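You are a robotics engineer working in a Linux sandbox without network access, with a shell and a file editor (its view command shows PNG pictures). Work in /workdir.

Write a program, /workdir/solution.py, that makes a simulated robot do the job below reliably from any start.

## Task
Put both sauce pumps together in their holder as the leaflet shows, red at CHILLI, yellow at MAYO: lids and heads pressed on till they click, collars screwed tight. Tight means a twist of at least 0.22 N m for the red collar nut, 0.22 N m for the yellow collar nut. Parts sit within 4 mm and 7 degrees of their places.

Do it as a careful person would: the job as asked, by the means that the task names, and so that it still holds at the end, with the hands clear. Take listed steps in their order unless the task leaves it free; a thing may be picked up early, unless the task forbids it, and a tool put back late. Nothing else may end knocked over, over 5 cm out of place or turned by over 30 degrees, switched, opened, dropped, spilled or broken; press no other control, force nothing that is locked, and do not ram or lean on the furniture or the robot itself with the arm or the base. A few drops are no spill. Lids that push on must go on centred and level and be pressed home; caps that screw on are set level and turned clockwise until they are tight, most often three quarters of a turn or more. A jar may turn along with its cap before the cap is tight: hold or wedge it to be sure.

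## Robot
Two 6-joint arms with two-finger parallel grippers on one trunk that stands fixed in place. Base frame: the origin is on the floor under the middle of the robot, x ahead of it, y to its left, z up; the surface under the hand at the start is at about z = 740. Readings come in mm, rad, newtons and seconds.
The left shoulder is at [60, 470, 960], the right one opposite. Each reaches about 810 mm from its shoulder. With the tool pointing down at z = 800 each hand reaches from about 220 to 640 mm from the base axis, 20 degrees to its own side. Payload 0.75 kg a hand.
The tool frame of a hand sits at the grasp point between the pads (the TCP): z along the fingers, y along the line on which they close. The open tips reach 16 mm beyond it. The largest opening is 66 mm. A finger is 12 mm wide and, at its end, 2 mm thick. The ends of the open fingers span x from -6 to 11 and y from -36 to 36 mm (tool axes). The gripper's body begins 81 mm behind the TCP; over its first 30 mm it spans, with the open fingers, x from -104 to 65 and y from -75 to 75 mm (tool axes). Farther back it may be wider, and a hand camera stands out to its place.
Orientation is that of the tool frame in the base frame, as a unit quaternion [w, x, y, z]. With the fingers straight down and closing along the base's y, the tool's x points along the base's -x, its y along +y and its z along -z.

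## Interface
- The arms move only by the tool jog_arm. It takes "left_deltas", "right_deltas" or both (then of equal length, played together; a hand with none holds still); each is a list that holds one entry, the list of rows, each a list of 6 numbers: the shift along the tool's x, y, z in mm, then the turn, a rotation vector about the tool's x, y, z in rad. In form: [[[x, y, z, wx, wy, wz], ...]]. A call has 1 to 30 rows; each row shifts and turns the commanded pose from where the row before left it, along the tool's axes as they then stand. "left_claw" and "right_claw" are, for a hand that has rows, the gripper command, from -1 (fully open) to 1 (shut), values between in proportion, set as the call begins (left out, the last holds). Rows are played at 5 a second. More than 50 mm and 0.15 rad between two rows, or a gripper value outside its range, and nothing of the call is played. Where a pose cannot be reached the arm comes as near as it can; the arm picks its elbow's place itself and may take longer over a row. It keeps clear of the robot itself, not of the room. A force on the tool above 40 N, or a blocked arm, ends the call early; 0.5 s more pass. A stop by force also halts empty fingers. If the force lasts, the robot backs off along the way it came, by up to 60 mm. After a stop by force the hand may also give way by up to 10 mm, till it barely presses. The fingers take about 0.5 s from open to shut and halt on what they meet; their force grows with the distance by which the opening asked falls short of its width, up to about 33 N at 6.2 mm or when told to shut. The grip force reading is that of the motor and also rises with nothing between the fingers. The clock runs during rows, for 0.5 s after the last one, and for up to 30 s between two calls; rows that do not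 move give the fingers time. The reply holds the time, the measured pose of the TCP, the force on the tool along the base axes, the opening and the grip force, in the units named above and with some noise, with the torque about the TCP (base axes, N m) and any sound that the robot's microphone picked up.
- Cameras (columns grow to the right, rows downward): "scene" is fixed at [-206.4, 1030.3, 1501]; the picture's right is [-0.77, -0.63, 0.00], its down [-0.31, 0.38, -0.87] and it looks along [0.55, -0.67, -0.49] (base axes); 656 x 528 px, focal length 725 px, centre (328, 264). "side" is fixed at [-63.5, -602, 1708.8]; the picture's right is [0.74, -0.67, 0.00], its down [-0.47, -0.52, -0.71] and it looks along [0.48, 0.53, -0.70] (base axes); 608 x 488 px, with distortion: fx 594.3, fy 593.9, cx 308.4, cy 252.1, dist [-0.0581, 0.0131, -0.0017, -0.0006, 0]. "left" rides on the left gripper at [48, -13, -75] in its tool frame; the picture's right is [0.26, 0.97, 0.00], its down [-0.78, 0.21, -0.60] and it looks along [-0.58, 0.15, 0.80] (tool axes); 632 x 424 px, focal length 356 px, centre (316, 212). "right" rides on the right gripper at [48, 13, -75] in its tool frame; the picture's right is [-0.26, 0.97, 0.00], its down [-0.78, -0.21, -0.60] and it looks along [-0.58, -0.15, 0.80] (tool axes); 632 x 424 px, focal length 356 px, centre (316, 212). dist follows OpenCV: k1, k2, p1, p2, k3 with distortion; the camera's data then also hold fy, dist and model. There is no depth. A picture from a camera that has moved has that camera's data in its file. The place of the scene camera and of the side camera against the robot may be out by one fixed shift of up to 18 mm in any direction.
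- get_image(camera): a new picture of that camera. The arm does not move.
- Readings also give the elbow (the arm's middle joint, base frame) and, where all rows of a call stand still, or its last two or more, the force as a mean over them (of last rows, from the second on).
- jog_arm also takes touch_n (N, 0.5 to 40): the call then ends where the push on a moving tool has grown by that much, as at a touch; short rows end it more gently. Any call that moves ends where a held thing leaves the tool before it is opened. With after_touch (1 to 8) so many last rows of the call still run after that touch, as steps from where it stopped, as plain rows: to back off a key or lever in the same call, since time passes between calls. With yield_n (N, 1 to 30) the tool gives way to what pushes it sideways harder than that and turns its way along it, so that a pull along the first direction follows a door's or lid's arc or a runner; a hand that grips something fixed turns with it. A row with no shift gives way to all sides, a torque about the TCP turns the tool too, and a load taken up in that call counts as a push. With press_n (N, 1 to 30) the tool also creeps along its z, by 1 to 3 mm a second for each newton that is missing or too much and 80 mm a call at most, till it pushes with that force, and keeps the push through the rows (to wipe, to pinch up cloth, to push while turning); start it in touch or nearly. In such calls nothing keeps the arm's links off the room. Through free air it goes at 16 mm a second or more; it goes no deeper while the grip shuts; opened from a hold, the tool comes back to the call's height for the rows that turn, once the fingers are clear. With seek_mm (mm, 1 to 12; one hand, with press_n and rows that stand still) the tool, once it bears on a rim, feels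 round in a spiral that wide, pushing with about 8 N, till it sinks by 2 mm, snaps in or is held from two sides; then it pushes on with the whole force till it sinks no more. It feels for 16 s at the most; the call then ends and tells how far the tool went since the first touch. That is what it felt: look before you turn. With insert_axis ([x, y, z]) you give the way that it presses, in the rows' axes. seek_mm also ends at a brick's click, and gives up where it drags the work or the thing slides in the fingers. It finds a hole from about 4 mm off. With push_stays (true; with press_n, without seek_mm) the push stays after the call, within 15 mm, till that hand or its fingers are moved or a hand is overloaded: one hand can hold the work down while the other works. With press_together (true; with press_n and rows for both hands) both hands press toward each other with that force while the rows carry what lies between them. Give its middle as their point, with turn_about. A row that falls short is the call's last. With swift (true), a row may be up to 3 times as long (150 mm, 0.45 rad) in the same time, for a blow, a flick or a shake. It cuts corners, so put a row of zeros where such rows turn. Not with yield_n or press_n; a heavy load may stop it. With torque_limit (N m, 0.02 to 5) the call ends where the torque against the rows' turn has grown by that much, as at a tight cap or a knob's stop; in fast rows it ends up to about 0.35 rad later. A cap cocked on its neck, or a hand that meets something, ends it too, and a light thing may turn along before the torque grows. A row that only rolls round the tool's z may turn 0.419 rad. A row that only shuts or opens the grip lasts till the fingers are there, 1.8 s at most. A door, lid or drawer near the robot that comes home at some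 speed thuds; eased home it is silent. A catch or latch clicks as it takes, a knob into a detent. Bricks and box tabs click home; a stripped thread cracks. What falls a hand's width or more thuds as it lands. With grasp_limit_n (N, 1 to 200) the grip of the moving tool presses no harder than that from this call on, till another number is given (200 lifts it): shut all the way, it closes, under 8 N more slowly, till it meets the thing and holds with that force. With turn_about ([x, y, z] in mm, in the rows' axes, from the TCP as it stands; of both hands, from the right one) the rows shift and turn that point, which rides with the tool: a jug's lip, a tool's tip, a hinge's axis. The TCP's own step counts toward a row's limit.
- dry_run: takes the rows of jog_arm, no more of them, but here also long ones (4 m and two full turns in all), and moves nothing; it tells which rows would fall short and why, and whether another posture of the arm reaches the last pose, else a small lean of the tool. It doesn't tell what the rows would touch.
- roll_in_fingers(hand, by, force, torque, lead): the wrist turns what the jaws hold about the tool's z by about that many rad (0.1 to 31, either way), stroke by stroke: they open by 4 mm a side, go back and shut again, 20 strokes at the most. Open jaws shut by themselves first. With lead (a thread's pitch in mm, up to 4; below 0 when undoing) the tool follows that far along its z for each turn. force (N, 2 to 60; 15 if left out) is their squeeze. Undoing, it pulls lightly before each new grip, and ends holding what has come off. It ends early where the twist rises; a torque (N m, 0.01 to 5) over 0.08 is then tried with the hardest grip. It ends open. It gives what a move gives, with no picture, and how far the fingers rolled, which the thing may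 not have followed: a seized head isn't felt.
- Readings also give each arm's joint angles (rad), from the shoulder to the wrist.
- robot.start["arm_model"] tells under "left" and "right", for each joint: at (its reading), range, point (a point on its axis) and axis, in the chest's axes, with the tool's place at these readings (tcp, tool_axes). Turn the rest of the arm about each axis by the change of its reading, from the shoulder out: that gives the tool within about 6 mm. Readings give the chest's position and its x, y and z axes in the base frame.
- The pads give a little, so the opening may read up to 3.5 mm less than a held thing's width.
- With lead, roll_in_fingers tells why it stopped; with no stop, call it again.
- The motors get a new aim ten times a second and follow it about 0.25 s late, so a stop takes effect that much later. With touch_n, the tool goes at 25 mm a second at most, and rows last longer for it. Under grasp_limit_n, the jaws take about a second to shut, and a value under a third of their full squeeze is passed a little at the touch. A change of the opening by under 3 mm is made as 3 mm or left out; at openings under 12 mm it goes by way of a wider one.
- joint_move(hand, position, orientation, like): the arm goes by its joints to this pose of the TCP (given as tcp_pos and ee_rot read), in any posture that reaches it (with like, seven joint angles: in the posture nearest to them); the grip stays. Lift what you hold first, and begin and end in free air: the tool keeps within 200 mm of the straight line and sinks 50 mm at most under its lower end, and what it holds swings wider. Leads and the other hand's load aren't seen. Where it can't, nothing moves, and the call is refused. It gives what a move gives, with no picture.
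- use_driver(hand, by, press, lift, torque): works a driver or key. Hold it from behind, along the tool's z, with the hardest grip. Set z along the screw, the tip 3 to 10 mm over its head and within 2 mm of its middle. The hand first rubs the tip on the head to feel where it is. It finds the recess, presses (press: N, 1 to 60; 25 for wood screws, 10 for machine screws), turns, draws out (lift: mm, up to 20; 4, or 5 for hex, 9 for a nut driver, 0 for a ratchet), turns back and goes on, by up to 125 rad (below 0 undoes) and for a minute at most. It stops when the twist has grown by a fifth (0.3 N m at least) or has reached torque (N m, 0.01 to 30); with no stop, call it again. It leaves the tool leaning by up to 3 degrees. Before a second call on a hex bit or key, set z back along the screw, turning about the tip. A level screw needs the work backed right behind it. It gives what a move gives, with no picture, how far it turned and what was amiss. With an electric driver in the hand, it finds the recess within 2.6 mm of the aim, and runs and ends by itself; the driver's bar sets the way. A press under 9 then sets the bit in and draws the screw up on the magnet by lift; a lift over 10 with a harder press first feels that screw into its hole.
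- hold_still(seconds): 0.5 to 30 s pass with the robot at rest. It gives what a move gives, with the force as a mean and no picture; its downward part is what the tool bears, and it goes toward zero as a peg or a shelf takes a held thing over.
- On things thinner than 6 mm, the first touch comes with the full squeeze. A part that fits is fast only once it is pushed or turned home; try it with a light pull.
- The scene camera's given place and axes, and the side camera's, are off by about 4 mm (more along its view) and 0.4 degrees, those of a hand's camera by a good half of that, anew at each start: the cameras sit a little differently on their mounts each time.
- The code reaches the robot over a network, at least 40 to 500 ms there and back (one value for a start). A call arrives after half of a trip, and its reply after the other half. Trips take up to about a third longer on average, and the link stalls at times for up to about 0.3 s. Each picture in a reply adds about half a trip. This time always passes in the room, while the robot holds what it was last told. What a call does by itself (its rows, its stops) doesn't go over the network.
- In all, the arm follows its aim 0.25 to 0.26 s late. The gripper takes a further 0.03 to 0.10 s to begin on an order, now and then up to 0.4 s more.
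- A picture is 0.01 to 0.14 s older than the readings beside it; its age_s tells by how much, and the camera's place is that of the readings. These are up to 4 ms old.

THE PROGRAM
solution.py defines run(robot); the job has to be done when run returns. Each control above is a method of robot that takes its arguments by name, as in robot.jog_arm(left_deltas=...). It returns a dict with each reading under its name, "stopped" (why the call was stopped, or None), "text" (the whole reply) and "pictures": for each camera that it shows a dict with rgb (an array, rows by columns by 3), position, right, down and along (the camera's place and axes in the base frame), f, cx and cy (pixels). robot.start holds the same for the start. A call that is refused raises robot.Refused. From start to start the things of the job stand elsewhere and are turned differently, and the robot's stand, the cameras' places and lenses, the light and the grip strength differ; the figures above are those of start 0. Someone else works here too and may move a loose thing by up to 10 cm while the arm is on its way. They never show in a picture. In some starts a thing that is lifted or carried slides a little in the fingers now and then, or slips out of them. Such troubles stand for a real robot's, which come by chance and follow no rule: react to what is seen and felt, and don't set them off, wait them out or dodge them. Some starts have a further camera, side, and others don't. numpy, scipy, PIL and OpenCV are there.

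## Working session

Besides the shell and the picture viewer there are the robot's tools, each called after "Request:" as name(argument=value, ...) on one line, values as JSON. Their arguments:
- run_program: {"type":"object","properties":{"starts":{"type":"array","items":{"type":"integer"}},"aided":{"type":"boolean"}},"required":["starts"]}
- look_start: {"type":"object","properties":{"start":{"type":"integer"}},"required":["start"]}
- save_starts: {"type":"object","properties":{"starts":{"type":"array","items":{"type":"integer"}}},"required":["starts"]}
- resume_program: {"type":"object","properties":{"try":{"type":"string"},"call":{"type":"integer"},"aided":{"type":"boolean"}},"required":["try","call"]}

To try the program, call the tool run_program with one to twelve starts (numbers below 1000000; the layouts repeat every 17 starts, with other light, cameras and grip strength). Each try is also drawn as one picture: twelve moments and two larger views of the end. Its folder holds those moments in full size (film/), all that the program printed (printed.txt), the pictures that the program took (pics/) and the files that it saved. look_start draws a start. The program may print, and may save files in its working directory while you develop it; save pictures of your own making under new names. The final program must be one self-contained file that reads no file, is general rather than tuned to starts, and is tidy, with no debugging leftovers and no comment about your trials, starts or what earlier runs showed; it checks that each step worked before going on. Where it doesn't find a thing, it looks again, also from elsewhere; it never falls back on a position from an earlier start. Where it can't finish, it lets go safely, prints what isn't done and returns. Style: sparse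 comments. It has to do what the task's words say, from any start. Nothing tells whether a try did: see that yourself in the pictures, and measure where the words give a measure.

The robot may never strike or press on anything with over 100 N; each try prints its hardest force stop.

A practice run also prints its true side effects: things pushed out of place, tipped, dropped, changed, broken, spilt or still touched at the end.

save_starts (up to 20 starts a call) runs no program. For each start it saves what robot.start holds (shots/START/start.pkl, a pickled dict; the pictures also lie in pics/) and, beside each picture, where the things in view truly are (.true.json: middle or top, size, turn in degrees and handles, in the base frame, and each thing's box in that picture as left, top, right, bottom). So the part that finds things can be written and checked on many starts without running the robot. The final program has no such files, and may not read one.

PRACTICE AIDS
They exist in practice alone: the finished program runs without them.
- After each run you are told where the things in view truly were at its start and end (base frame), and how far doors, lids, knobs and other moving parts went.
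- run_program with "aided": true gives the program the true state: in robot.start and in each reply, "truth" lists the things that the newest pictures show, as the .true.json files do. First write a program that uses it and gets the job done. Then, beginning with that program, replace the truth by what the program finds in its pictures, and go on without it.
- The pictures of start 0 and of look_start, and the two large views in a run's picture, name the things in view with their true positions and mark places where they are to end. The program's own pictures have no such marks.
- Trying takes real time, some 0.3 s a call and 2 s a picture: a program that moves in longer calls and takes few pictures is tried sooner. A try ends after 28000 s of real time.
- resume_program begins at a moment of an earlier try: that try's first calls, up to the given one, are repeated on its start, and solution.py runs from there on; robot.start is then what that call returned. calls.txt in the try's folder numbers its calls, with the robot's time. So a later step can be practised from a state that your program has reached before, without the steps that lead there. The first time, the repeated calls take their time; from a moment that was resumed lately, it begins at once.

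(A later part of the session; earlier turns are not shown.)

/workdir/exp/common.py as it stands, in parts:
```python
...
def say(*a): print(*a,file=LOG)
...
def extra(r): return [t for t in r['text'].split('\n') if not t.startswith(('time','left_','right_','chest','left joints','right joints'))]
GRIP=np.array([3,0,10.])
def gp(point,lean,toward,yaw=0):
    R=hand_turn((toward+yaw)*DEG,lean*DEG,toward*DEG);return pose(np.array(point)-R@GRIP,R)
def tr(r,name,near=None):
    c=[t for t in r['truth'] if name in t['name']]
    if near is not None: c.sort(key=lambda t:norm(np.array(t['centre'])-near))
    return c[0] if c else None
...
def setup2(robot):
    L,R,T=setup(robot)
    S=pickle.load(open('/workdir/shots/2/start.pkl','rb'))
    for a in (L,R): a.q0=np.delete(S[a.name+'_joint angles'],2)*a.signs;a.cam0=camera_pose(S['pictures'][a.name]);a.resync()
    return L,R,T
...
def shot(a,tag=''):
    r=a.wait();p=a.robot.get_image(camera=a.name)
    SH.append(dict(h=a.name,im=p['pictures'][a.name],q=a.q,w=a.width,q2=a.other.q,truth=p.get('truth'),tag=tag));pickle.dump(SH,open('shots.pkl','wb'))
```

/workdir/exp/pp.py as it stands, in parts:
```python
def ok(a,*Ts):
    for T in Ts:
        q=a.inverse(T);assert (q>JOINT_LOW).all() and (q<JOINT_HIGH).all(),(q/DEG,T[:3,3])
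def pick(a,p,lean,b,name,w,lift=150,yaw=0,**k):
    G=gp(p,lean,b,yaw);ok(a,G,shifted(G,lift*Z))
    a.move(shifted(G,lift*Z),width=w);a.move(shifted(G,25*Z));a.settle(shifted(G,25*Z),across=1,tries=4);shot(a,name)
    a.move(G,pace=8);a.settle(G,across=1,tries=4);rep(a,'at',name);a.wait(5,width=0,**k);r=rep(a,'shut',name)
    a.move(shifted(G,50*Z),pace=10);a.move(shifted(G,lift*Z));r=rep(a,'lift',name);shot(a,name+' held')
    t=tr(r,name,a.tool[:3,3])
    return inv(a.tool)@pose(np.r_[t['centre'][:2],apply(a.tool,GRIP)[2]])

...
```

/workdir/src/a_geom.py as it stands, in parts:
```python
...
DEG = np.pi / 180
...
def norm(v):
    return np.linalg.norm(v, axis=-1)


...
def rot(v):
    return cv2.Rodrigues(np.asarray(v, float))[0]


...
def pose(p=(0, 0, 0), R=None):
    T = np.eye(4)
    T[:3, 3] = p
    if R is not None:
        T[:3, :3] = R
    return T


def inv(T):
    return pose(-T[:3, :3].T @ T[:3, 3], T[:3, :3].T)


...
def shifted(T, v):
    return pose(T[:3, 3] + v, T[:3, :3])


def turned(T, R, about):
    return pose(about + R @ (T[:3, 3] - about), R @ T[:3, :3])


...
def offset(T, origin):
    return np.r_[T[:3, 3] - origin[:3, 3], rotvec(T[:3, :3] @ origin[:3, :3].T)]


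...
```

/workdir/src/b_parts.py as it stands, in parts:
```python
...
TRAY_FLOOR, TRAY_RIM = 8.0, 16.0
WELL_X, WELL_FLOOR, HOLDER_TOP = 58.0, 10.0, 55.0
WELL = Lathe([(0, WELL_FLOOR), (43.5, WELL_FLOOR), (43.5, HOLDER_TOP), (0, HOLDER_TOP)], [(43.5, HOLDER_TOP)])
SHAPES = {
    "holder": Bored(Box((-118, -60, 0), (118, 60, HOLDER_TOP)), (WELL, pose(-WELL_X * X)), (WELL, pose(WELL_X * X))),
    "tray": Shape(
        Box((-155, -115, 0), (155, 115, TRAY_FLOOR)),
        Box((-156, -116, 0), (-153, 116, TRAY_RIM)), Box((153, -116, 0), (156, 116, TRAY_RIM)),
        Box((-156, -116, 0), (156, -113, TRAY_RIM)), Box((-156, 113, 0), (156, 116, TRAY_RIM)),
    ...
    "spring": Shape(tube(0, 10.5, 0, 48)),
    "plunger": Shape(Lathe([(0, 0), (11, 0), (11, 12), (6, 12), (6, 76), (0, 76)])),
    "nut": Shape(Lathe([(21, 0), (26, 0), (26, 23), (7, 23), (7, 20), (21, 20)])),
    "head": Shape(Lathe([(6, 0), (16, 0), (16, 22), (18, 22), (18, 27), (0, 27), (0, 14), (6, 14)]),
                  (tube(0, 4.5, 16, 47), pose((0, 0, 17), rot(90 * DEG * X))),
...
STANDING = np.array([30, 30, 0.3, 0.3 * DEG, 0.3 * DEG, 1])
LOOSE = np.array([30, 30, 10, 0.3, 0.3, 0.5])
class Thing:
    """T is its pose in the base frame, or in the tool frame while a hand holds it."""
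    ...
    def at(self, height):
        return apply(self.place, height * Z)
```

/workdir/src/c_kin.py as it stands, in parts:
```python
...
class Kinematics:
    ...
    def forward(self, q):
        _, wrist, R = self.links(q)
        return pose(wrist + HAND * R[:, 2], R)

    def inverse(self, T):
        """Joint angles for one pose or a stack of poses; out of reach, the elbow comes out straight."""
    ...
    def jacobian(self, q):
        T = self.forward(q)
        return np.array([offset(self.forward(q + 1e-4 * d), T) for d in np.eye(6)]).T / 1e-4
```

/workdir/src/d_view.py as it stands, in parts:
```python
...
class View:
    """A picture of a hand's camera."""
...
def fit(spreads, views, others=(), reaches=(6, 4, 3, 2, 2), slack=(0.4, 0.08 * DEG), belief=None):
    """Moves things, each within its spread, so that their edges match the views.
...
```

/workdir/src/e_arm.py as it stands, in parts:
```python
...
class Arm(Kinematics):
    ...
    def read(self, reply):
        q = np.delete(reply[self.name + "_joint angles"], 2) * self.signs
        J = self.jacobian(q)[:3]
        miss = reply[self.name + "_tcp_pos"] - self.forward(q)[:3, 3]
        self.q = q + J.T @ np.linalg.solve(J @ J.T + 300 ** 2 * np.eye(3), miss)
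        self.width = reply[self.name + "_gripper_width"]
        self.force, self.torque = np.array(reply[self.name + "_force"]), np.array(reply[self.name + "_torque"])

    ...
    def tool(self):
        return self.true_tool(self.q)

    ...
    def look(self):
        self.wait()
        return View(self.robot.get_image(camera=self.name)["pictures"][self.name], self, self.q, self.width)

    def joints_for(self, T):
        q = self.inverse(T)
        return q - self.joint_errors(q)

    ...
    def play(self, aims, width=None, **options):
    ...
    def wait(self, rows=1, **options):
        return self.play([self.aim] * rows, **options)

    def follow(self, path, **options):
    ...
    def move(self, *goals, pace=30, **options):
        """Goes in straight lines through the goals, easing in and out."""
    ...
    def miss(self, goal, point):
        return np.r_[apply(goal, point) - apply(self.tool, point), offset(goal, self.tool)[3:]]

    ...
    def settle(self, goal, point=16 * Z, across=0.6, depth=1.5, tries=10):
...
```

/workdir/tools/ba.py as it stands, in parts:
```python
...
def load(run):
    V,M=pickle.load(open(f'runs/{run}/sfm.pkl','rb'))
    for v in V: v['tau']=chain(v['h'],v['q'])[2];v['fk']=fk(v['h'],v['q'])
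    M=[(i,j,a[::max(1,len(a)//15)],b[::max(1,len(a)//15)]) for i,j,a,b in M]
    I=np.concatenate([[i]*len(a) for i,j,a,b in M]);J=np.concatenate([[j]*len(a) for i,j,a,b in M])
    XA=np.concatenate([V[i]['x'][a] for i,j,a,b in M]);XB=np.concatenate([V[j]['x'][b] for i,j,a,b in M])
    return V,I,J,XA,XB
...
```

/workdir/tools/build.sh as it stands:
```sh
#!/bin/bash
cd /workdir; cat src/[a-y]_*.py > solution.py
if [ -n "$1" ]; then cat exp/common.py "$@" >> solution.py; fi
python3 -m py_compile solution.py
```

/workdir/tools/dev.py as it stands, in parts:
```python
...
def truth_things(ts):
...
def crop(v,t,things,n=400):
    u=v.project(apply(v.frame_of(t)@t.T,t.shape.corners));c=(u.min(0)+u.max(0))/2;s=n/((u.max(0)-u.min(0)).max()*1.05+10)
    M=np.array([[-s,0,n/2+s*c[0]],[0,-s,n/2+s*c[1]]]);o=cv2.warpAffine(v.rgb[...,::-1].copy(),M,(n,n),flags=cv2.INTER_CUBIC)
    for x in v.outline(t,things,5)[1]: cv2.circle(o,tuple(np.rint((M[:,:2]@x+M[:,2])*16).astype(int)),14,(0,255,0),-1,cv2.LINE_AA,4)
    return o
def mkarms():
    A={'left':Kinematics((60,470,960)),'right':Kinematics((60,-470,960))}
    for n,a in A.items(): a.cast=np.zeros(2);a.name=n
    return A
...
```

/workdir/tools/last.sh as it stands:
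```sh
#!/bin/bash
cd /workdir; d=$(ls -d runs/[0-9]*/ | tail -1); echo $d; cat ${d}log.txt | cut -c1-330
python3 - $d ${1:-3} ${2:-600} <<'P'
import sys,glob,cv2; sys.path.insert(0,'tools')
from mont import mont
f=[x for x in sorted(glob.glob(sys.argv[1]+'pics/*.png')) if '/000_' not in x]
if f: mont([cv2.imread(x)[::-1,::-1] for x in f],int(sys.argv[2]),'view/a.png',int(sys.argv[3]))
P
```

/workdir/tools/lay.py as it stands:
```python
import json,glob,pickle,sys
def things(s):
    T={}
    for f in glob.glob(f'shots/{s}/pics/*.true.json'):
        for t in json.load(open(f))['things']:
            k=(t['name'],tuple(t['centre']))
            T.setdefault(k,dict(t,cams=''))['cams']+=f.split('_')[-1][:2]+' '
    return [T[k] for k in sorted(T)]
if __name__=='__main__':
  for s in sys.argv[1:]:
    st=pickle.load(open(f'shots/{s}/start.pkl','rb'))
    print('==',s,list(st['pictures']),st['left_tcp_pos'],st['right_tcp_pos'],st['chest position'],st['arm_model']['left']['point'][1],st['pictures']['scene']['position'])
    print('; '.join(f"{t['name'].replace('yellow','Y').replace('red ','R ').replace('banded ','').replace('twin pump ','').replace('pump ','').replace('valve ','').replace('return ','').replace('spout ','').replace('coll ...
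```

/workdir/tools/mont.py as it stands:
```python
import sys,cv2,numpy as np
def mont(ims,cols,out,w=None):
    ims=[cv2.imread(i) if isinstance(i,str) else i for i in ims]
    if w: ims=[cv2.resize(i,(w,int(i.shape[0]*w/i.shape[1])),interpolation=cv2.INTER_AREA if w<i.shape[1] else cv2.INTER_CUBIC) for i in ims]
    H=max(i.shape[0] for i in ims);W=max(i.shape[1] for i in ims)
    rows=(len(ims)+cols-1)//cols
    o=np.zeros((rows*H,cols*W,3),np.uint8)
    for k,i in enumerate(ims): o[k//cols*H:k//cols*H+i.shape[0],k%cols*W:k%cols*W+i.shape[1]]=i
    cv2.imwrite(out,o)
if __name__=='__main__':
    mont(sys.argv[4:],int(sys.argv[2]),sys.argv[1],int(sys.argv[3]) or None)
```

```bash
cd /workdir
cat > exp/p5.py <<'E'
def yaws(r): return ' '.join(f"{n[4:7]} {[int(c) for c in t['centre']]} y{t['yaw']:.0f} t{t['tilt']}" for n in ('red spout','red plunger','red collar','red jar lid') for t in [tr(r,n)] if t)
def org(t): return np.array(t['centre'])-rot(t['yaw']*DEG*Z)@SHAPES['head'].middle
def run(robot):
    L,R,T=setup2(robot)
    L.wait(2,width=66);L.move(shifted(L.tool,110*Z));t=tr(L.wait(),'red spout');say(t,SHAPES['head'].low,SHAPES['head'].high)
    pick(L,org(t)+17*Z,0,-21,'red spout',56,lift=230,yaw=95)
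    t=tr(L.wait(),'red spout');J=inv(L.tool)@pose(org(t),rot(t['yaw']*DEG*Z))
    W=np.r_[tr(L.wait(),'red plunger')['centre'][:2],0]
    P=pose(W+948*Z,rot(-10*DEG*Z))@inv(J);ok(L,P,shifted(P,20*Z))
    L.move(pose(W+985*Z,rot(80*DEG*Z))@inv(J),shifted(P,20*Z));L.move(shifted(P,4*Z),pace=6);L.settle(shifted(P,4*Z),across=.4);shot(L);shot(R)
    for d in range(0,36,2):
        r=L.follow([shifted(P,-d*Z)]);say(d,(L.tool@J)[:3,3],L.force,extra(r),yaws(r))
        if 'snap' in r['text'] or 'click' in r['text']: break
    shot(R);P=L.tool;c=(P@J)[:3,3]
    for k in range(5):
        r=L.follow([turned(P,rot(-5*k*DEG*Z),c)]);say((L.tool@J)[:3,3],L.force,L.torque,extra(r),yaws(r))
    L.wait(2,width=56);L.move(shifted(L.tool,40*Z));say(yaws(L.wait()));shot(L);shot(R)
E
tools/build.sh exp/pp.py exp/p5.py
```

```text
(no output)
```

Request:
resume_program(try="020_start2", call=577, aided=true)

```text
start 2: the program ran to its end; ended at 953 s after 71 calls; force stops 0; side effects: none; picture: runs/021_start2/film.png
truly, at the start (base frame, mm): twin pump holder middle [481.0, 97.0, 767.0], turned -30.0 degrees; red banded jar middle [711.0, 421.0, 803.0], turned -90.0 degrees; pump barrel middle [642.0, 514.0, 761.0], turned 45.0 degrees; valve ball middle [418.0, 303.0, 747.0], turned -149.0 degrees; return spring middle [566.0, 286.0, 772.0], turned -13.0 degrees; red plunger middle [585.0, -427.0, 786.0], turned 107.0 degrees; yellow banded jar middle [738.0, -288.0, 803.0], turned -93.0 degrees; pump barrel middle [644.0, -269.0, 812.0], turned -93.0 degrees; valve ball middle [479.0, -312.0, 747.0], turned -23.0 degrees; return spring middle [637.0, -435.0, 772.0], turned -48.0 degrees; yellow plunger middle [586.0, 352.0, 786.0], turned -145.0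 degrees; red jar lid middle [732.0, -400.0, 762.0], turned -93.0 degrees; red collar nut middle [539.0, 436.0, 759.0], turned -166.0 degrees; red spout head middle [509.0, 297.0, 761.0], turned 176.0 degrees; yellow jar lid middle [711.0, 309.0, 762.0], turned -90.0 degrees; yellow collar nut middle [409.0, -263.0, 751.0], turned -36.0 degrees
truly, at the end (base frame, mm): twin pump holder middle [482.0, 97.0, 767.0], turned -30.0 degrees; red banded jar middle [433.0, 124.0, 803.0], turned 92.0 degrees; pump barrel middle [642.0, 515.0, 761.0], turned 45.0 degrees; red plunger middle [433.0, 125.0, 910.0], turned -77.0 degrees; yellow banded jar middle [738.0, -288.0, 803.0], turned -93.0 degrees; valve ball middle [479.0, -312.0, 747.0], turned -23.0 degrees; return spring middle [637.0, -435.0, 772.0], turned -48.0 degrees; yellow plunger middle [586.0, 352.0, 786.0], turned -145.0 degrees; red jar lid middle [433.0, 124.0, 865.0], turned 132.0 degrees; red collar nut middle [433.0, 124.0, 881.0], turned -42.0 degrees; red spout head middle [546.0, 84.0, 761.0], turned -109.0 degrees; yellow jar lid middle [711.0, 309.0, 762.0], turned -90.0 degrees; yellow collar nut middle [409.0, -263.0, 751.0], turned -36.0 degrees; yellow spout head middle [397.0, -370.0, 753.0], turned -116.0 degrees; sauce pump leaflet middle [761.0, 19.0, 873.0], turned -87.0 degrees; draining tray middle [616.0, 365.0, 766.0], turned -90.0 degrees
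```

```bash
cd /workdir && tools/last.sh 3 620 | sed 's/er \[481, 97, 767\] y-30 t0//; s/red //g'; grep get_image runs/021_start2/calls.txt | tail -7
```

```text
runs/021_start2/
{'name': 'spout head', 'centre': [509.0, 297.0, 761.0], 'size': [36.0, 75.0, 27.0], 'yaw': 176.0, 'tilt': 0, 'foot_top_z': [748.0, 775.0]} [-18.   -57.25   0.  ] [18. 18. 27.]
at grip [507.1 277.3 764. ] w 56.1 0.0 F [ 0.1 -0.4  0.9] M [-0.05  0.06  0.01] ([509.0, 297.0, 761.0], 176.0, 0)  
shut grip [506.2 278.5 763.3] w 32.3 31.8 F [-1.3  0.7  3.2] M [-0.09 -0.09  0.04] ([510.0, 298.0, 762.0], 177.0, 0)  
lift grip [508.4 279.  993.3] w 32.3 31.9 F [ 1.4 -1.3 -0.3] M [0.   0.03 0.03] ([512.0, 298.0, 991.0], 177.0, 0)  
0 [432.29 124.92 948.51] [-4.3  3.8 -0.7] [] spo [433, 105, 962] y-10 t1 plu [432, 125, 910] y-77 t0 col [432, 125, 881] y-43 t0 jar [432, 125, 865] y131 t0
2 [432.35 125.37 948.39] [-0.2 -0.4  5.2] [] spo [433, 105, 962] y-10 t1 plu [432, 125, 910] y-77 t0 col [432, 125, 881] y-43 t0 jar [432, 125, 865] y131 t0
4 [433.41 124.42 948.49] [ 1.9 -2.9 11.4] [] spo [434, 104, 962] y-10 t1 plu [433, 125, 910] y-77 t1 col [432, 125, 881] y-43 t0 jar [432, 125, 865] y131 t0
6 [433.8  124.19 948.56] [ 1.3 -2.6 10.8] [] spo [435, 104, 962] y-10 t1 plu [433, 125, 910] y-77 t1 col [432, 125, 881] y-43 t0 jar [432, 125, 865] y131 t0
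8 [434.14 123.94 948.31] [ 1.  -1.7 13.6] [] spo [435, 104, 962] y-10 t1 plu [433, 125, 910] y-77 t1 col [432, 125, 881] y-43 t0 jar [432, 125, 865] y131 t0
10 [434.16 124.   948.39] [ 1.5 -2.5 13.7] [] spo [435, 104, 962] y-10 t1 plu [433, 124, 910] y-77 t1 col [432, 125, 881] y-43 t0 jar [432, 125, 865] y131 t0
12 [434.41 123.76 948.36] [ 1.  -2.2 14.8] [] spo [435, 104, 962] y-10 t2 plu [434, 124, 910] y-77 t1 col [432, 125, 881] y-43 t0 jar [432, 125, 865] y131 t0
14 [434.81 123.37 948.42] [-0.1 -1.6 16. ] [] spo [435, 103, 962] y-10 t2 plu [434, 124, 910] y-77 t1 col [432, 125, 881] y-43 t0 jar [432, 125, 865] y131 t0
16 [435.16 123.18 948.34] [ 0.1 -1.6 16.5] [] spo [436, 103, 962] y-10 t2 plu [434, 124, 910] y-77 t2 col [432, 125, 881] y-43 t0 jar [432, 125, 865] y131 t0
18 [435.09 123.26 948.2 ] [ 0.3 -1.5 18.4] [] spo [435, 103, 962] y-10 t2 plu [434, 124, 910] y-77 t1 col [433, 125, 881] y-43 t0 jar [433, 125, 865] y131 t0
20 [435.36 123.08 948.16] [ 1.2 -0.3 19.2] [] spo [435, 103, 962] y-10 t2 plu [434, 124, 910] y-77 t1 col [433, 124, 881] y-43 t0 jar [433, 124, 865] y131 t0
22 [435.72 122.73 948.35] [-1.2  0.  20.5] [] spo [436, 103, 963] y-10 t2 plu [434, 124, 910] y-77 t1 col [433, 124, 881] y-43 t0 jar [433, 124, 865] y131 t0
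24 [435.97 122.14 948.23] [-1.5 -0.1 22.4] [] spo [436, 102, 963] y-10 t2 plu [435, 123, 910] y-77 t2 col [433, 124, 881] y-43 t0 jar [433, 124, 865] y131 t0
26 [436.44 122.04 946.79] [-0.5 -1.7 23.9] [] spo [436, 103, 962] y-10 t1 plu [434, 124, 910] y-77 t1 col [433, 124, 881] y-43 t0 jar [433, 124, 865] y131 t0
28 [436.78 121.81 946.78] [-0.9 -0.1 23.6] [] spo [436, 103, 962] y-10 t0 plu [434, 124, 910] y-77 t2 col [433, 124, 881] y-43 t0 jar [433, 124, 865] y131 t0
30 [437.12 121.55 946.36] [-0.5 -0.2 26.1] [] spo [437, 102, 962] y-10 t1 plu [434, 124, 910] y-77 t2 col [433, 124, 881] y-43 t0 jar [433, 124, 865] y131 t0
32 [437.32 121.27 946.26] [-1.3 -0.9 26. ] [] spo [437, 102, 961] y-10 t1 plu [435, 123, 910] y-77 t2 col [433, 124, 881] y-43 t0 jar [433, 124, 865] y131 t0
34 [437.87 120.9  945.81] [-0.6  0.2 28.9] [] spo [437, 102, 961] y-10 t1 plu [435, 123, 910] y-77 t2 col [433, 124, 881] y-43 t0 jar [433, 124, 865] y131 t0
[437.56 121.37 946.2 ] [-4.1  2.2  4.7] [-0.01  0.09 -0.05] [] spo [437, 102, 961] y-9 t2 plu [435, 124, 910] y-76 t2 col [433, 124, 881] y-42 t0 jar [433, 124, 865] y132 t0
[437.66 119.44 946.37] [-0.4 -0.3  4.5] [0.03 0.06 0.04] [] spo [436, 100, 962] y-14 t1 plu [434, 123, 911] y-76 t3 col [433, 124, 881] y-42 t0 jar [433, 124, 865] y132 t0
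[437.75 118.65 946.06] [ 1.1 -2.   7.7] [0.1  0.08 0.05] [] spo [434, 100, 962] y-19 t1 plu [434, 123, 910] y-77 t2 col [433, 124, 881] y-42 t0 jar [433, 124, 865] y132 t0
[436.68 119.54 946.31] [-0.7 -0.4  5. ] [-0.01  0.02  0.06] [] spo [432, 101, 961] y-24 t1 plu [434, 124, 910] y-77 t1 col [433, 124, 881] y-42 t0 jar [433, 124, 865] y132 t0
[435.72 120.2  946.05] [-2.4  0.7  2.8] [-0.01  0.06  0.06] [] spo [429, 103, 961] y-29 t1 plu [434, 125, 910] y-77 t0 col [433, 124, 881] y-42 t0 jar [433, 124, 865] y132 t0
spo [546, 84, 761] y-109 t180 plu [433, 125, 910] y-77 t0 col [433, 124, 881] y-42 t0 jar [433, 124, 865] y132 t0
587 872.6 s get_image
597 887.9 s get_image
614 914.0 s get_image
616 915.9 s get_image
636 939.1 s get_image
646 951.0 s get_image
648 952.9 s get_image
```

View /workdir/view/a.png

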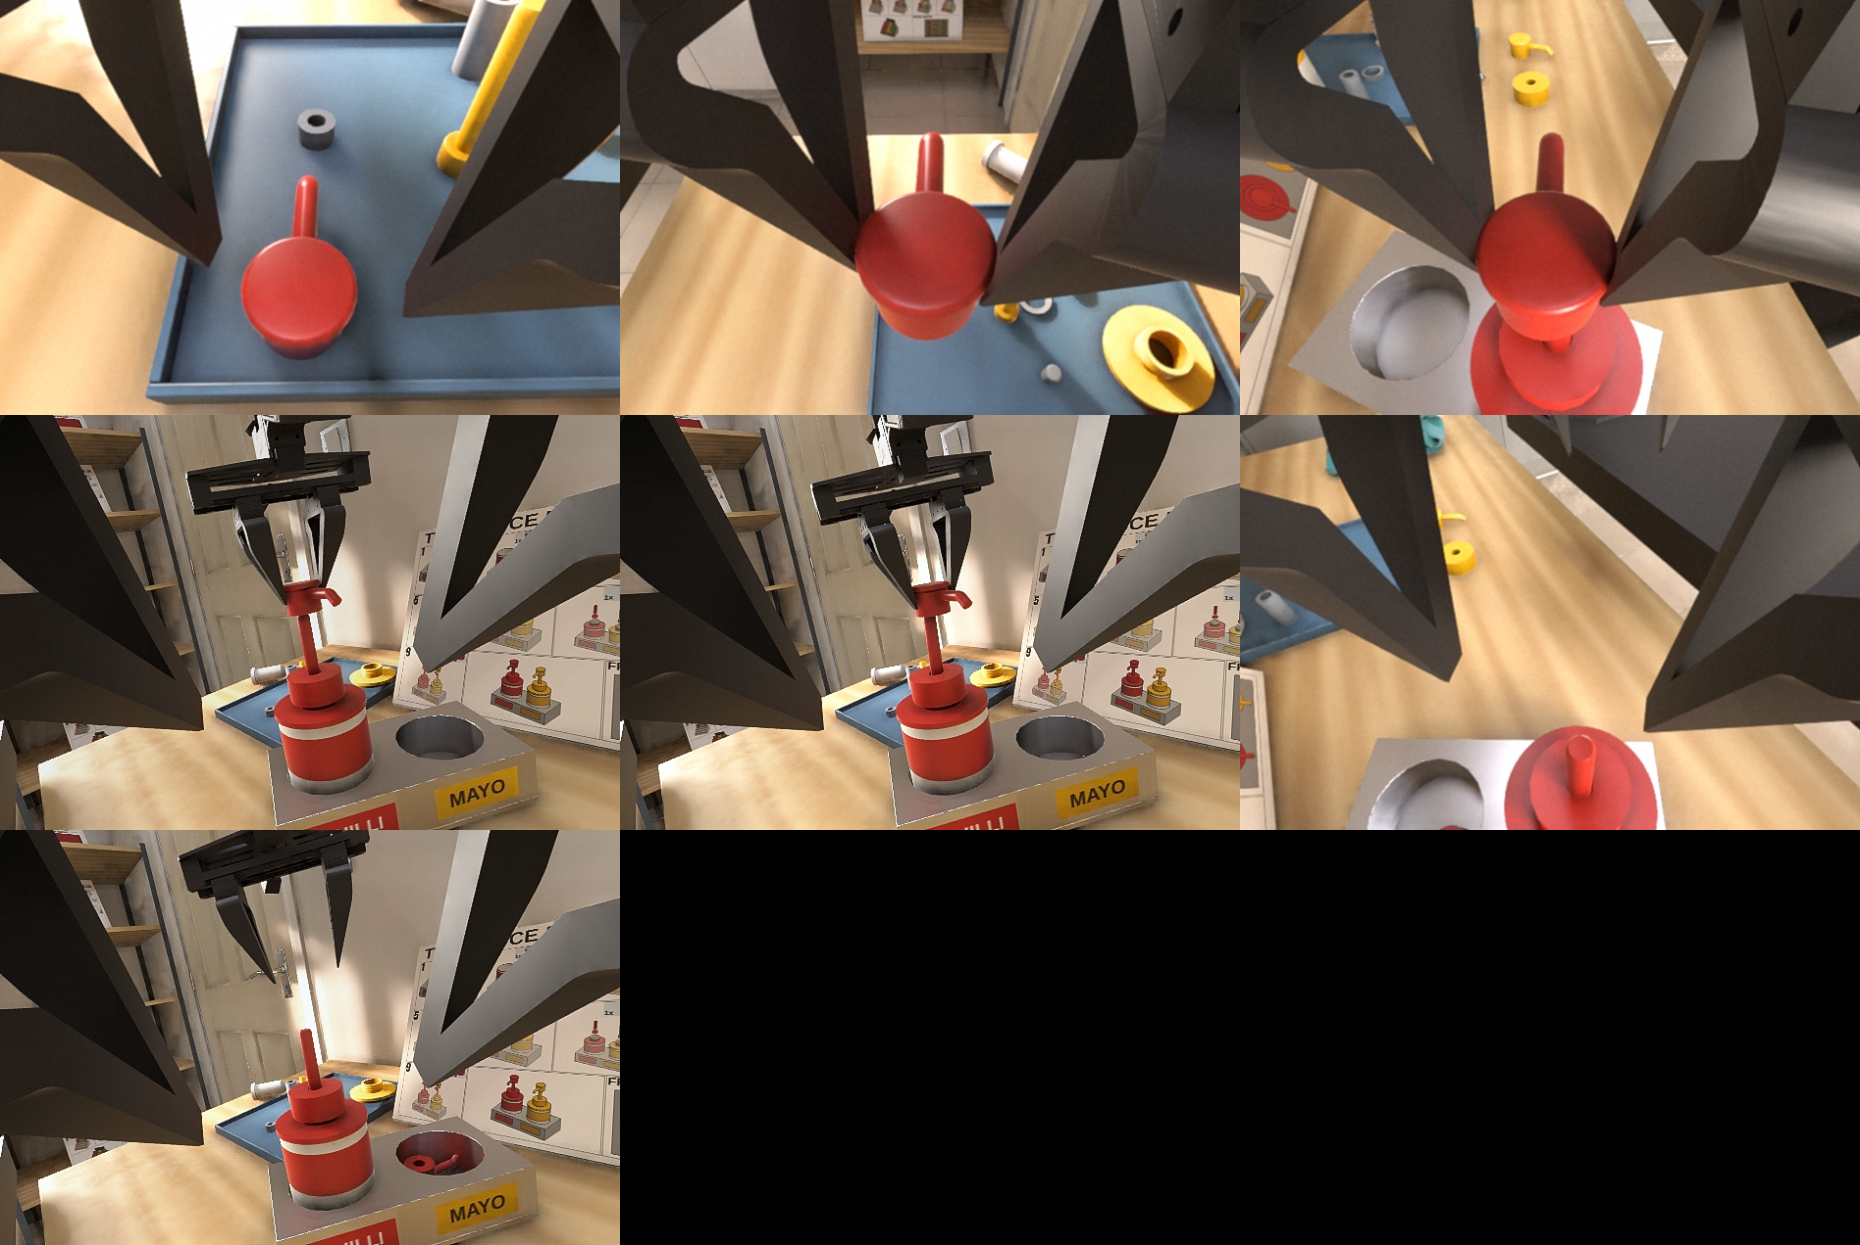

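```bash
cd /workdir && cat >> tools/dev.py <<'E'
def shots(run,cal=2):
    A=mkarms();(A['left'].errors,A['right'].errors),_=pickle.load(open(f'runs/cal{cal}.pkl','rb'))
    out=[]
    for s in pickle.load(open(f'runs/{run}/shots.pkl','rb')):
        v=View(s['im'],A[s['h']],s['q'],s['w']);v.truth=s['truth'];v.tag=s['tag'];out.append(v)
    return out
def tt(v,kind,near):
    T=[t for t in truth_things(v.truth) if t.kind not in('tray','leaflet')]
    return min((t for t in T if t.kind==kind),key=lambda t:norm(t.middle-near)),T
E
cat > /tmp/a.py <<'E'
import sys; sys.path.insert(0,'tools')
from dev import *
o=[]
for run,ids,kind,near in (('021_start2',(2,3),'head',(433,105,960)),('021_start2',(0,),'head',(509,297,761)),('021_start2',(5,6),'plunger',(433,125,910)),('014_start2',(2,3),'nut',(433,125,940))):
    V=shots(run);V=[V[i] for i in ids];t,T=tt(V[0],kind,near);T0=t.T
    print(fit({t:LOOSE if len(ids)>1 else STANDING},V,T,reaches=(12,8,6,4,3,2,2)).values(),offset(t.T,T0),t.T[:3,3])
    o+=[crop(v,t,T,470) for v in V]
mont(o,4,'view/a.png')
E
python3 /tmp/a.py
```

```text
dict_values([(np.float64(0.6274732612518675), np.float64(251.0))]) [-2.24 -1.08 -0.24  0.    0.03 -0.  ] [433.17 125.25 949.76]
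dict_values([(np.float64(0.532817863148345), np.float64(169.0))]) [-1.85  0.92 -0.02  0.   -0.   -0.06] [505.78 278.34 747.98]
dict_values([(np.float64(0.7820161130247998), np.float64(119.0))]) [-2.21 -0.75 -0.03 -0.02  0.   -0.  ] [430.79 124.25 871.97]
dict_values([(np.float64(0.7110023018699022), np.float64(318.0))]) [-1.07 -0.58  0.39 -0.    0.    0.  ] [431.93 130.42 932.39]
```

View /workdir/view/a.png

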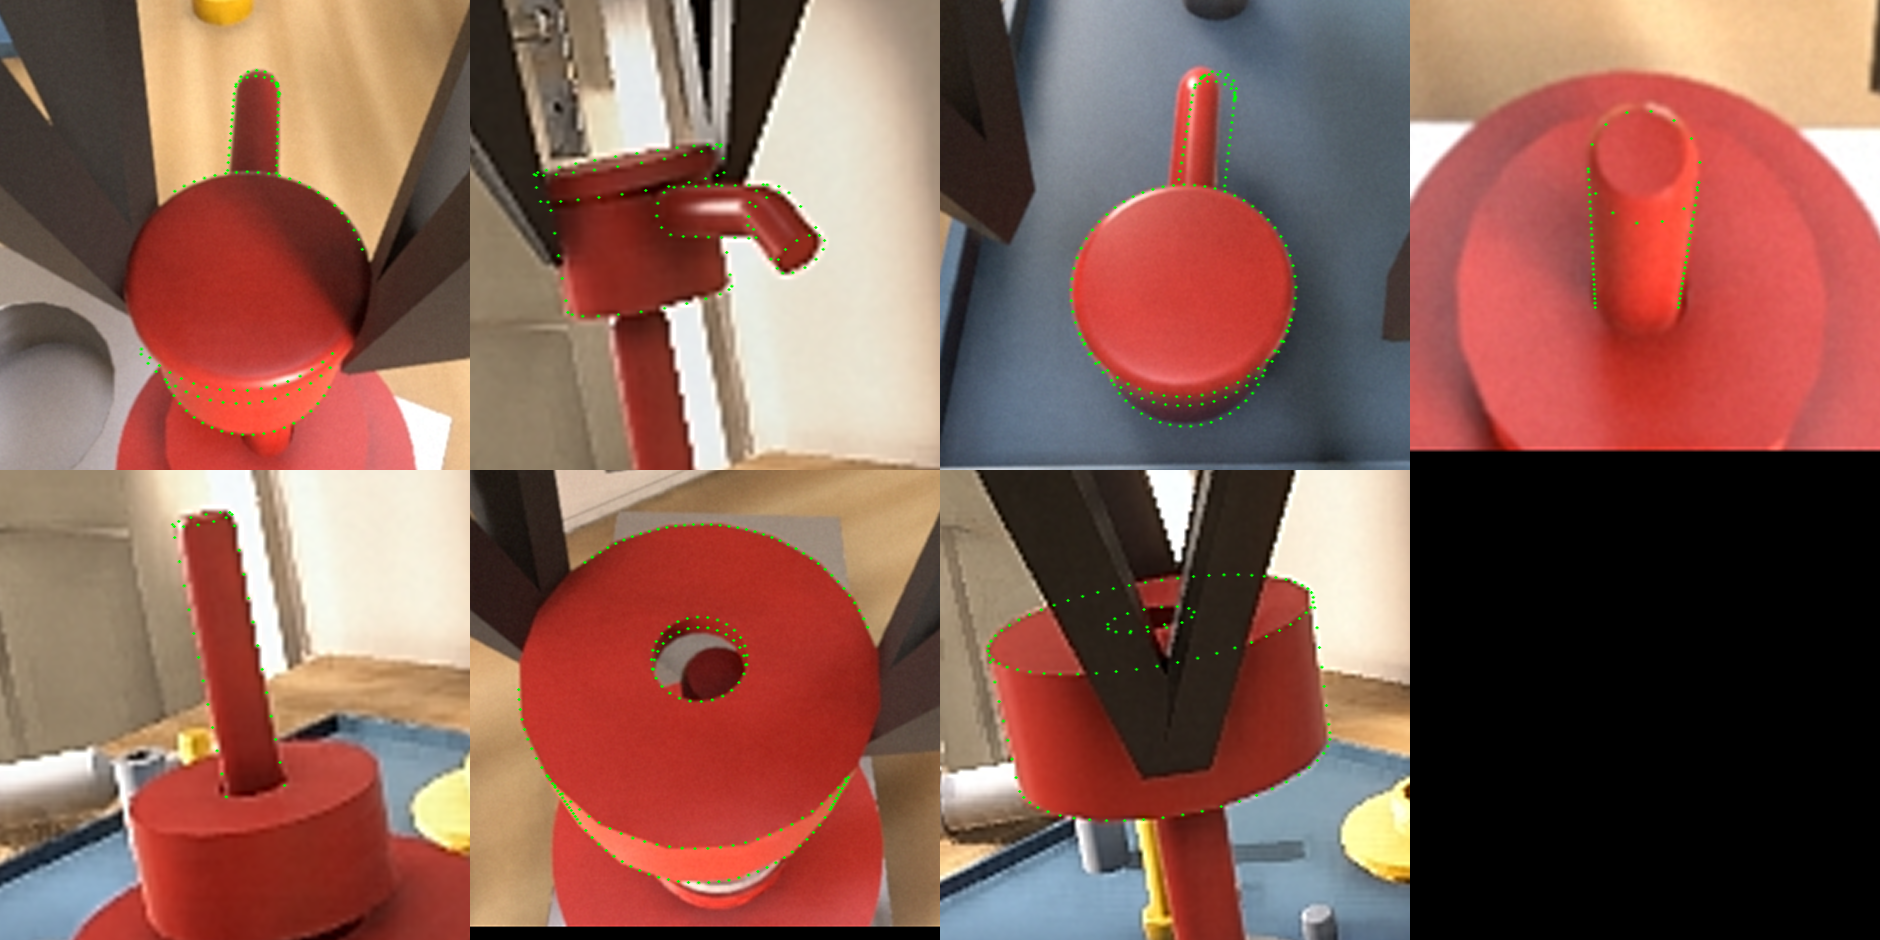

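```bash
cd /workdir && python3 - <<'E'
s=open('src/b_parts.py').read()
s=s.replace("(6, 12), (6, 76), (0, 76)])","(6, 12), (6, 75), (5, 76), (0, 76)], [(11, 0), (11, 12), (5.3, 75.8)])")
s=s.replace("(18, 22), (18, 27), (0, 27), (0, 14), (6, 14)])","(18, 22), (18, 26), (17, 27), (0, 27), (0, 14), (6, 14)],\n                        [(6, 0), (16, 0), (18, 22), (17.4, 26.7)])")
s=s.replace("58.0, 10.0, 55.0","58.0, 8.0, 55.0").replace("(7, 23), (7, 20), (21, 20)","(7, 23), (7, 18), (21, 18)")
open('src/b_parts.py','w').write(s)
s=open('exp/p5.py').read()
s=s[:s.index('def run(')]+'''
def run(robot):
    L,R,T=setup2(robot);D=[]
    L.move(shifted(L.tool,10*Z))
    t=tr(L.wait(),'red spout');H=Thing('head','red',inv(L.tool)@pose(org(t),rot(t['yaw']*DEG*Z)));H.hand=L
    S=Thing('plunger','red',pose((432,125,872)));N=Thing('nut','red',pose((432,125,869.5)))
    for k in range(8):
        f=fit({H:np.array([2,2,2,.05,.05,.05]),S:np.array([3,3,.5,.02,.02,1]),N:np.array([3,3,.5,.01,.01,1])},[L.look(),R.look()],reaches=(10,6,4,3,2,2))
        P=pose(S.at(76),rot(-10*DEG*Z))@inv(H.T);say(list(f.values()),S.at(76),H.at(0),H.axis,S.axis)
        L.move(shifted(P,3*Z),pace=4);L.settle(shifted(P,3*Z),H.T[:3,3],across=.4)
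        r=L.follow([shifted(P,d*Z) for d in (1,-1,-3,-4)]);say('peck',H.at(0)-S.at(76),L.force,extra(r),yaws(r))
        if H.at(0)[2]<S.at(76)[2]-2: break
        L.move(shifted(P,8*Z))
    for d in range(6,40,2):
        r=L.follow([shifted(P,-d*Z)]);say(d,H.at(0),L.force,extra(r),yaws(r));D.append((L.q,L.inverse(L.aim),L.force,L.torque))
        if 'snap' in r['text'] or 'click' in r['text']: break
    shot(R);P=L.tool;c=H.at(0)
    for k in range(5):
        r=L.follow([turned(P,rot(-5*k*DEG*Z),c)]);say(H.at(0),L.force,L.torque,extra(r),yaws(r))
    P=L.tool
    for u in (-Z,):
        for d in range(0,30,3):
            r=L.follow([shifted(P,d*u)]);D.append((L.q,L.inverse(L.aim),L.force,L.torque));say(d,H.at(0),L.force,(L.inverse(L.aim)-L.q)/DEG,L.jacobian(L.q).T@np.r_[L.force/1000,L.torque])
        L.move(P)
    L.wait(2,width=56);L.move(shifted(L.tool,40*Z));say(yaws(L.wait()));shot(L);shot(R);pickle.dump(D,open('d.pkl','wb'))
'''
open('exp/p5.py','w').write(s)
E
tools/build.sh exp/pp.py exp/p5.py
```

```text
(no output)
```

Request:
resume_program(try="021_start2", call=615, aided=true)

```text
start 2: the program ran to its end; ended at 982 s after 55 calls; force stops 0; side effects: none; picture: runs/022_start2/film.png
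truly, at the start (base frame, mm): twin pump holder middle [481.0, 97.0, 767.0], turned -30.0 degrees; red banded jar middle [711.0, 421.0, 803.0], turned -90.0 degrees; pump barrel middle [642.0, 514.0, 761.0], turned 45.0 degrees; valve ball middle [418.0, 303.0, 747.0], turned -149.0 degrees; return spring middle [566.0, 286.0, 772.0], turned -13.0 degrees; red plunger middle [585.0, -427.0, 786.0], turned 107.0 degrees; yellow banded jar middle [738.0, -288.0, 803.0], turned -93.0 degrees; pump barrel middle [644.0, -269.0, 812.0], turned -93.0 degrees; valve ball middle [479.0, -312.0, 747.0], turned -23.0 degrees; return spring middle [637.0, -435.0, 772.0], turned -48.0 degrees; yellow plunger middle [586.0, 352.0, 786.0], turned -145.0 degrees; red jar lid middle [732.0, -400.0, 762.0], turned -93.0 degrees; red collar nut middle [539.0, 436.0, 759.0], turned -166.0 degrees; red spout head middle [509.0, 297.0, 761.0], turned 176.0 degrees; yellow jar lid middle [711.0, 309.0, 762.0], turned -90.0 degrees; yellow collar nut middle [409.0, -263.0, 751.0], turned -36.0 degrees
truly, at the end (base frame, mm): twin pump holder middle [482.0, 97.0, 767.0], turned -30.0 degrees; red banded jar middle [432.0, 125.0, 803.0], turned 93.0 degrees; pump barrel middle [642.0, 515.0, 761.0], turned 45.0 degrees; red plunger middle [432.0, 126.0, 910.0], turned -93.0 degrees; yellow banded jar middle [738.0, -288.0, 803.0], turned -93.0 degrees; valve ball middle [479.0, -312.0, 747.0], turned -23.0 degrees; return spring middle [637.0, -435.0, 772.0], turned -48.0 degrees; yellow plunger middle [586.0, 352.0, 786.0], turned -145.0 degrees; red jar lid middle [432.0, 125.0, 865.0], turned 132.0 degrees; red collar nut middle [432.0, 125.0, 881.0], turned -42.0 degrees;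 red spout head middle [422.0, 109.0, 954.0], turned -30.0 degrees; yellow jar lid middle [711.0, 309.0, 762.0], turned -90.0 degrees; yellow collar nut middle [409.0, -263.0, 751.0], turned -36.0 degrees; yellow spout head middle [397.0, -370.0, 753.0], turned -116.0 degrees; sauce pump leaflet middle [761.0, 19.0, 873.0], turned -87.0 degrees; draining tray middle [616.0, 365.0, 766.0], turned -90.0 degrees
```

```bash
cd /workdir && tools/last.sh 3 620 | sed 's/er \[481, 97, 767\] y-30 t0//; s/red //g; s/np.float64//g'; grep get_image runs/022_start2/calls.txt | tail -3
```

```text
runs/022_start2/
[((0.2521260191754597), (246.0)), ((0.8020437601450328), (37.0)), ((0.8017677514731478), (147.0))] [430.83 127.   948.02] [437.44 132.36 959.94] [-0.01 -0.02  1.  ] [-0.01  0.01  1.  ]
peck [-0.95 -1.86 -3.14] [ 1.8 -0.8  1. ] [] spo [428, 106, 958] y-10 t11 plu [432, 126, 910] y-77 t1 col [432, 125, 881] y-43 t0 jar [432, 125, 865] y131 t0
6 [428.71 126.22 942.93] [-2.   1.2 -0.2] [] spo [427, 107, 956] y-10 t11 plu [431, 127, 911] y-78 t3 col [432, 125, 881] y-43 t0 jar [432, 125, 865] y131 t0
8 [429.44 125.65 942.49] [-1.3  0.9  1.4] [] spo [427, 106, 955] y-10 t11 plu [431, 127, 911] y-78 t2 col [432, 125, 881] y-43 t0 jar [432, 125, 865] y131 t0
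10 [430.08 125.03 942.15] [-0.1 -0.1  2.8] [] spo [428, 106, 955] y-10 t11 plu [432, 126, 910] y-78 t1 col [432, 125, 881] y-43 t0 jar [432, 125, 865] y131 t0
12 [430.51 124.48 941.08] [ 0.7 -0.9  4.6] [] spo [429, 105, 954] y-10 t11 plu [432, 126, 910] y-78 t1 col [432, 125, 881] y-43 t0 jar [432, 125, 865] y131 t0
14 [431.09 123.99 939.4 ] [ 1.2 -2.4  6.7] [] spo [429, 105, 952] y-9 t11 plu [432, 126, 910] y-78 t1 col [432, 125, 881] y-43 t0 jar [432, 125, 865] y131 t0
16 [431.78 123.69 939.02] [ 1.  -3.1  7.8] [] spo [429, 104, 952] y-9 t11 plu [433, 126, 910] y-78 t1 col [432, 125, 881] y-43 t0 jar [432, 125, 865] y131 t0
18 [432.33 122.93 938.42] [ 1.7 -3.8 11.7] [] spo [430, 104, 952] y-9 t11 plu [433, 125, 910] y-78 t1 col [432, 125, 881] y-43 t0 jar [432, 125, 865] y131 t0
20 [432.36 122.82 938.25] [ 0.9 -1.3 11.9] [] spo [430, 104, 952] y-9 t11 plu [433, 125, 910] y-78 t1 col [432, 125, 881] y-43 t0 jar [432, 125, 865] y131 t0
22 [432.62 122.57 937.86] [ 2.1 -1.6 13.2] [] spo [430, 103, 951] y-9 t10 plu [433, 125, 910] y-77 t1 col [432, 125, 881] y-43 t0 jar [432, 125, 865] y131 t0
24 [432.96 122.19 937.65] [ 0.9 -1.4 15.3] [] spo [430, 103, 951] y-9 t10 plu [434, 125, 910] y-77 t1 col [432, 125, 881] y-43 t0 jar [432, 125, 865] y131 t0
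26 [433.33 121.75 937.64] [-0.5 -1.3 16.1] [] spo [431, 103, 951] y-9 t10 plu [434, 124, 910] y-77 t2 col [432, 125, 881] y-43 t0 jar [432, 125, 865] y131 t0
28 [433.62 121.47 937.37] [ 0.2 -2.1 17. ] [] spo [431, 103, 951] y-9 t10 plu [434, 124, 910] y-77 t2 col [432, 125, 881] y-43 t0 jar [432, 125, 865] y131 t0
30 [433.83 121.19 937.29] [ 0.7 -1.6 18.4] [] spo [431, 102, 951] y-9 t10 plu [434, 124, 910] y-77 t2 col [432, 125, 881] y-43 t0 jar [432, 125, 865] y131 t0
32 [434.05 120.97 937.09] [-1.3 -1.5 17.9] [] spo [431, 102, 951] y-9 t10 plu [434, 124, 910] y-77 t3 col [433, 125, 881] y-43 t0 jar [433, 125, 865] y131 t0
34 [434.29 120.76 936.92] [-0.5 -1.7 21. ] [] spo [432, 102, 951] y-9 t10 plu [434, 124, 910] y-77 t3 col [433, 125, 881] y-43 t0 jar [433, 125, 865] y131 t0
36 [434.7  119.91 936.63] [-0.1 -1.1 22.9] [] spo [432, 101, 950] y-9 t10 plu [435, 124, 910] y-77 t3 col [433, 125, 881] y-43 t0 jar [433, 125, 865] y131 t0
38 [435.12 119.5  936.41] [ 0.1 -2.4 21.6] [] spo [432, 101, 950] y-9 t10 plu [435, 123, 910] y-77 t4 col [433, 125, 881] y-43 t0 jar [433, 125, 865] y131 t0
[435.   119.31 936.63] [-0.9 -1.2  8.2] [0.14 0.16 0.02] [] spo [432, 101, 951] y-9 t10 plu [435, 123, 911] y-77 t4 col [433, 125, 881] y-43 t0 jar [433, 125, 865] y131 t0
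[433.3  118.5  936.86] [-2.1  1.7  5.6] [0.  0.  0.1] [] spo [429, 100, 951] y-14 t10 plu [434, 123, 911] y-80 t4 col [433, 125, 881] y-43 t0 jar [433, 125, 865] y131 t0
[434.17 117.7  937.35] [ 2.5 -3.   2.9] [0.03 0.1  0.05] [] spo [428, 100, 951] y-19 t10 plu [435, 122, 911] y-82 t5 col [434, 125, 881] y-43 t1 jar [434, 125, 866] y131 t1
[433.79 117.35 937.55] [ 1.9 -3.5  2.9] [0.02 0.06 0.08] [] spo [426, 100, 951] y-24 t10 plu [435, 122, 911] y-87 t5 col [434, 124, 881] y-43 t1 jar [434, 124, 866] y131 t1
[433.32 117.89 937.62] [ 0.5 -3.3  2.4] [0.   0.07 0.11] [] spo [425, 102, 951] y-29 t10 plu [435, 122, 911] y-92 t4 col [434, 124, 881] y-43 t1 jar [434, 125, 866] y131 t1
0 [432.96 118.25 937.68] [ 0.7 -0.5  0.2] [ 0.24 -1.55 -0.16 -0.14 -0.14  0.09] [ 0.09 -0.1  -0.26 -0.03 -0.18 -0.02]
3 [433.54 117.61 937.76] [ 1.5 -2.5  4.6] [ 0.25 -1.37  0.11 -0.14 -0.49 -0.17] [-0.4  -2.17 -1.91 -0.2  -0.46  0.01]
6 [434.31 116.51 937.59] [-0.4 -0.9 10.9] [ 0.23 -0.13  0.41 -0.03 -0.5  -0.03] [-0.45 -5.37 -3.29 -0.21 -0.02 -0.03]
9 [435.03 116.32 937.53] [-1.1 -0.5 13.4] [ 0.24 -0.07  0.85  0.09 -0.86  0.4 ] [-0.59 -6.66 -3.9  -0.38  0.1  -0.01]
12 [435.58 115.96 937.5 ] [-1.1 -0.9 14.5] [ 0.24  0.25  0.87  0.09 -0.77  0.42] [-0.63 -7.18 -4.28 -0.38  0.04 -0.11]
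15 [435.97 115.43 937.57] [-1.8  0.5 15.8] [ 0.25  0.51  1.    0.09 -0.8   0.45] [-0.44 -7.87 -4.38 -0.25  0.3  -0.04]
18 [436.07 115.27 937.6 ] [-2.1  0.6 19.4] [ 0.26  0.9   0.91  0.09 -0.71  0.47] [-0.5  -9.74 -5.5  -0.34  0.24 -0.05]
21 [436.4  114.88 937.51] [-2.6  1.  20.8] [ 0.26  1.09  1.15  0.09 -0.91  0.49] [ -0.48 -10.46  -5.8   -0.33   0.33  -0.11]
24 [436.97 114.19 937.21] [-3.   1.2 22. ] [ 0.28  1.34  1.23  0.09 -0.84  0.52] [ -0.53 -11.05  -6.06  -0.31   0.41  -0.12]
27 [437.17 114.   937.17] [-3.6  1.7 24.5] [ 0.28  1.5   1.51  0.08 -1.15  0.54] [ -0.56 -12.31  -6.66  -0.31   0.53  -0.12]
spo [422, 109, 954] y-30 t2 plu [432, 126, 910] y-93 t0 col [432, 125, 881] y-42 t0 jar [432, 125, 865] y132 t0
647 954.4 s get_image
668 979.7 s get_image
670 981.5 s get_image
```

```bash
cd /workdir && python3 - <<'E'
s=open('exp/p5.py').read()
s=s[:s.index('def run(')]+'''
K=np.array([205,205,220,30,30,30.])
def run(robot):
    L,R,T=setup2(robot)
    c=np.array([432,125.5,958]);G=gp(c,0,-120)
    L.move(shifted(G,25*Z));L.move(G,pace=6);L.settle(G);L.wait(3,width=0);P=turned(L.tool,rot(25*DEG*Z),c);L.move(P);L.settle(P)
    def push(a,P,f):
        q=a.joints_for(P);tau=a.jacobian(q)[:3].T@(-f*Z)/1000
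        return a.play([a.forward(q+a.LEAD+a.trim+tau/K+np.clip(tau/K,-a.PLAY,a.PLAY))]),tau
    for f in range(0,30,2):
        r,tau=push(L,shifted(P,(L.tool[2,3]-P[2,3])*Z),f);say(f,L.tool[:3,3],L.force,extra(r),yaws(r)[:90])
        if 'snap' in r['text'] or 'click' in r['text']: break
    P=L.tool
    for k in range(6):
        r=L.follow([turned(P,rot(-5*k*DEG*Z),c)]);say(L.tool[:3,3],L.force,L.torque,extra(r),yaws(r)[:90])
    L.wait(2,width=56);L.move(shifted(L.tool,40*Z));say(yaws(L.wait()));shot(L);shot(R)
    L.move(gp((350,400,1000),0,0))
    c=np.array([432,125,882]);G=gp(c,52,58,0)
    R.move(G@pose(-70*Z));R.move(G,pace=10);R.settle(G);R.wait(3,width=0);P=R.tool
    for f in range(0,30,4):
        r,tau=push(R,shifted(P,(R.tool[2,3]-P[2,3])*Z),f);say(f,R.tool[:3,3],R.force,(R.inverse(R.aim)-R.q)/DEG,tau,extra(r),yaws(r)[65:])
    for k in range(1,7):
        Q=turned(P,rot(-5*k*DEG*Z),c);r,tau=push(R,shifted(Q,(R.tool[2,3]-P[2,3])*Z),24);say(k,R.miss(Q,GRIP)[:3],R.force,R.torque,(R.inverse(R.aim)-R.q)/DEG,tau,extra(r),yaws(r)[65:])
'''
open('exp/p5.py','w').write(s)
E
tools/build.sh exp/pp.py exp/p5.py
```

```text
(no output)
```

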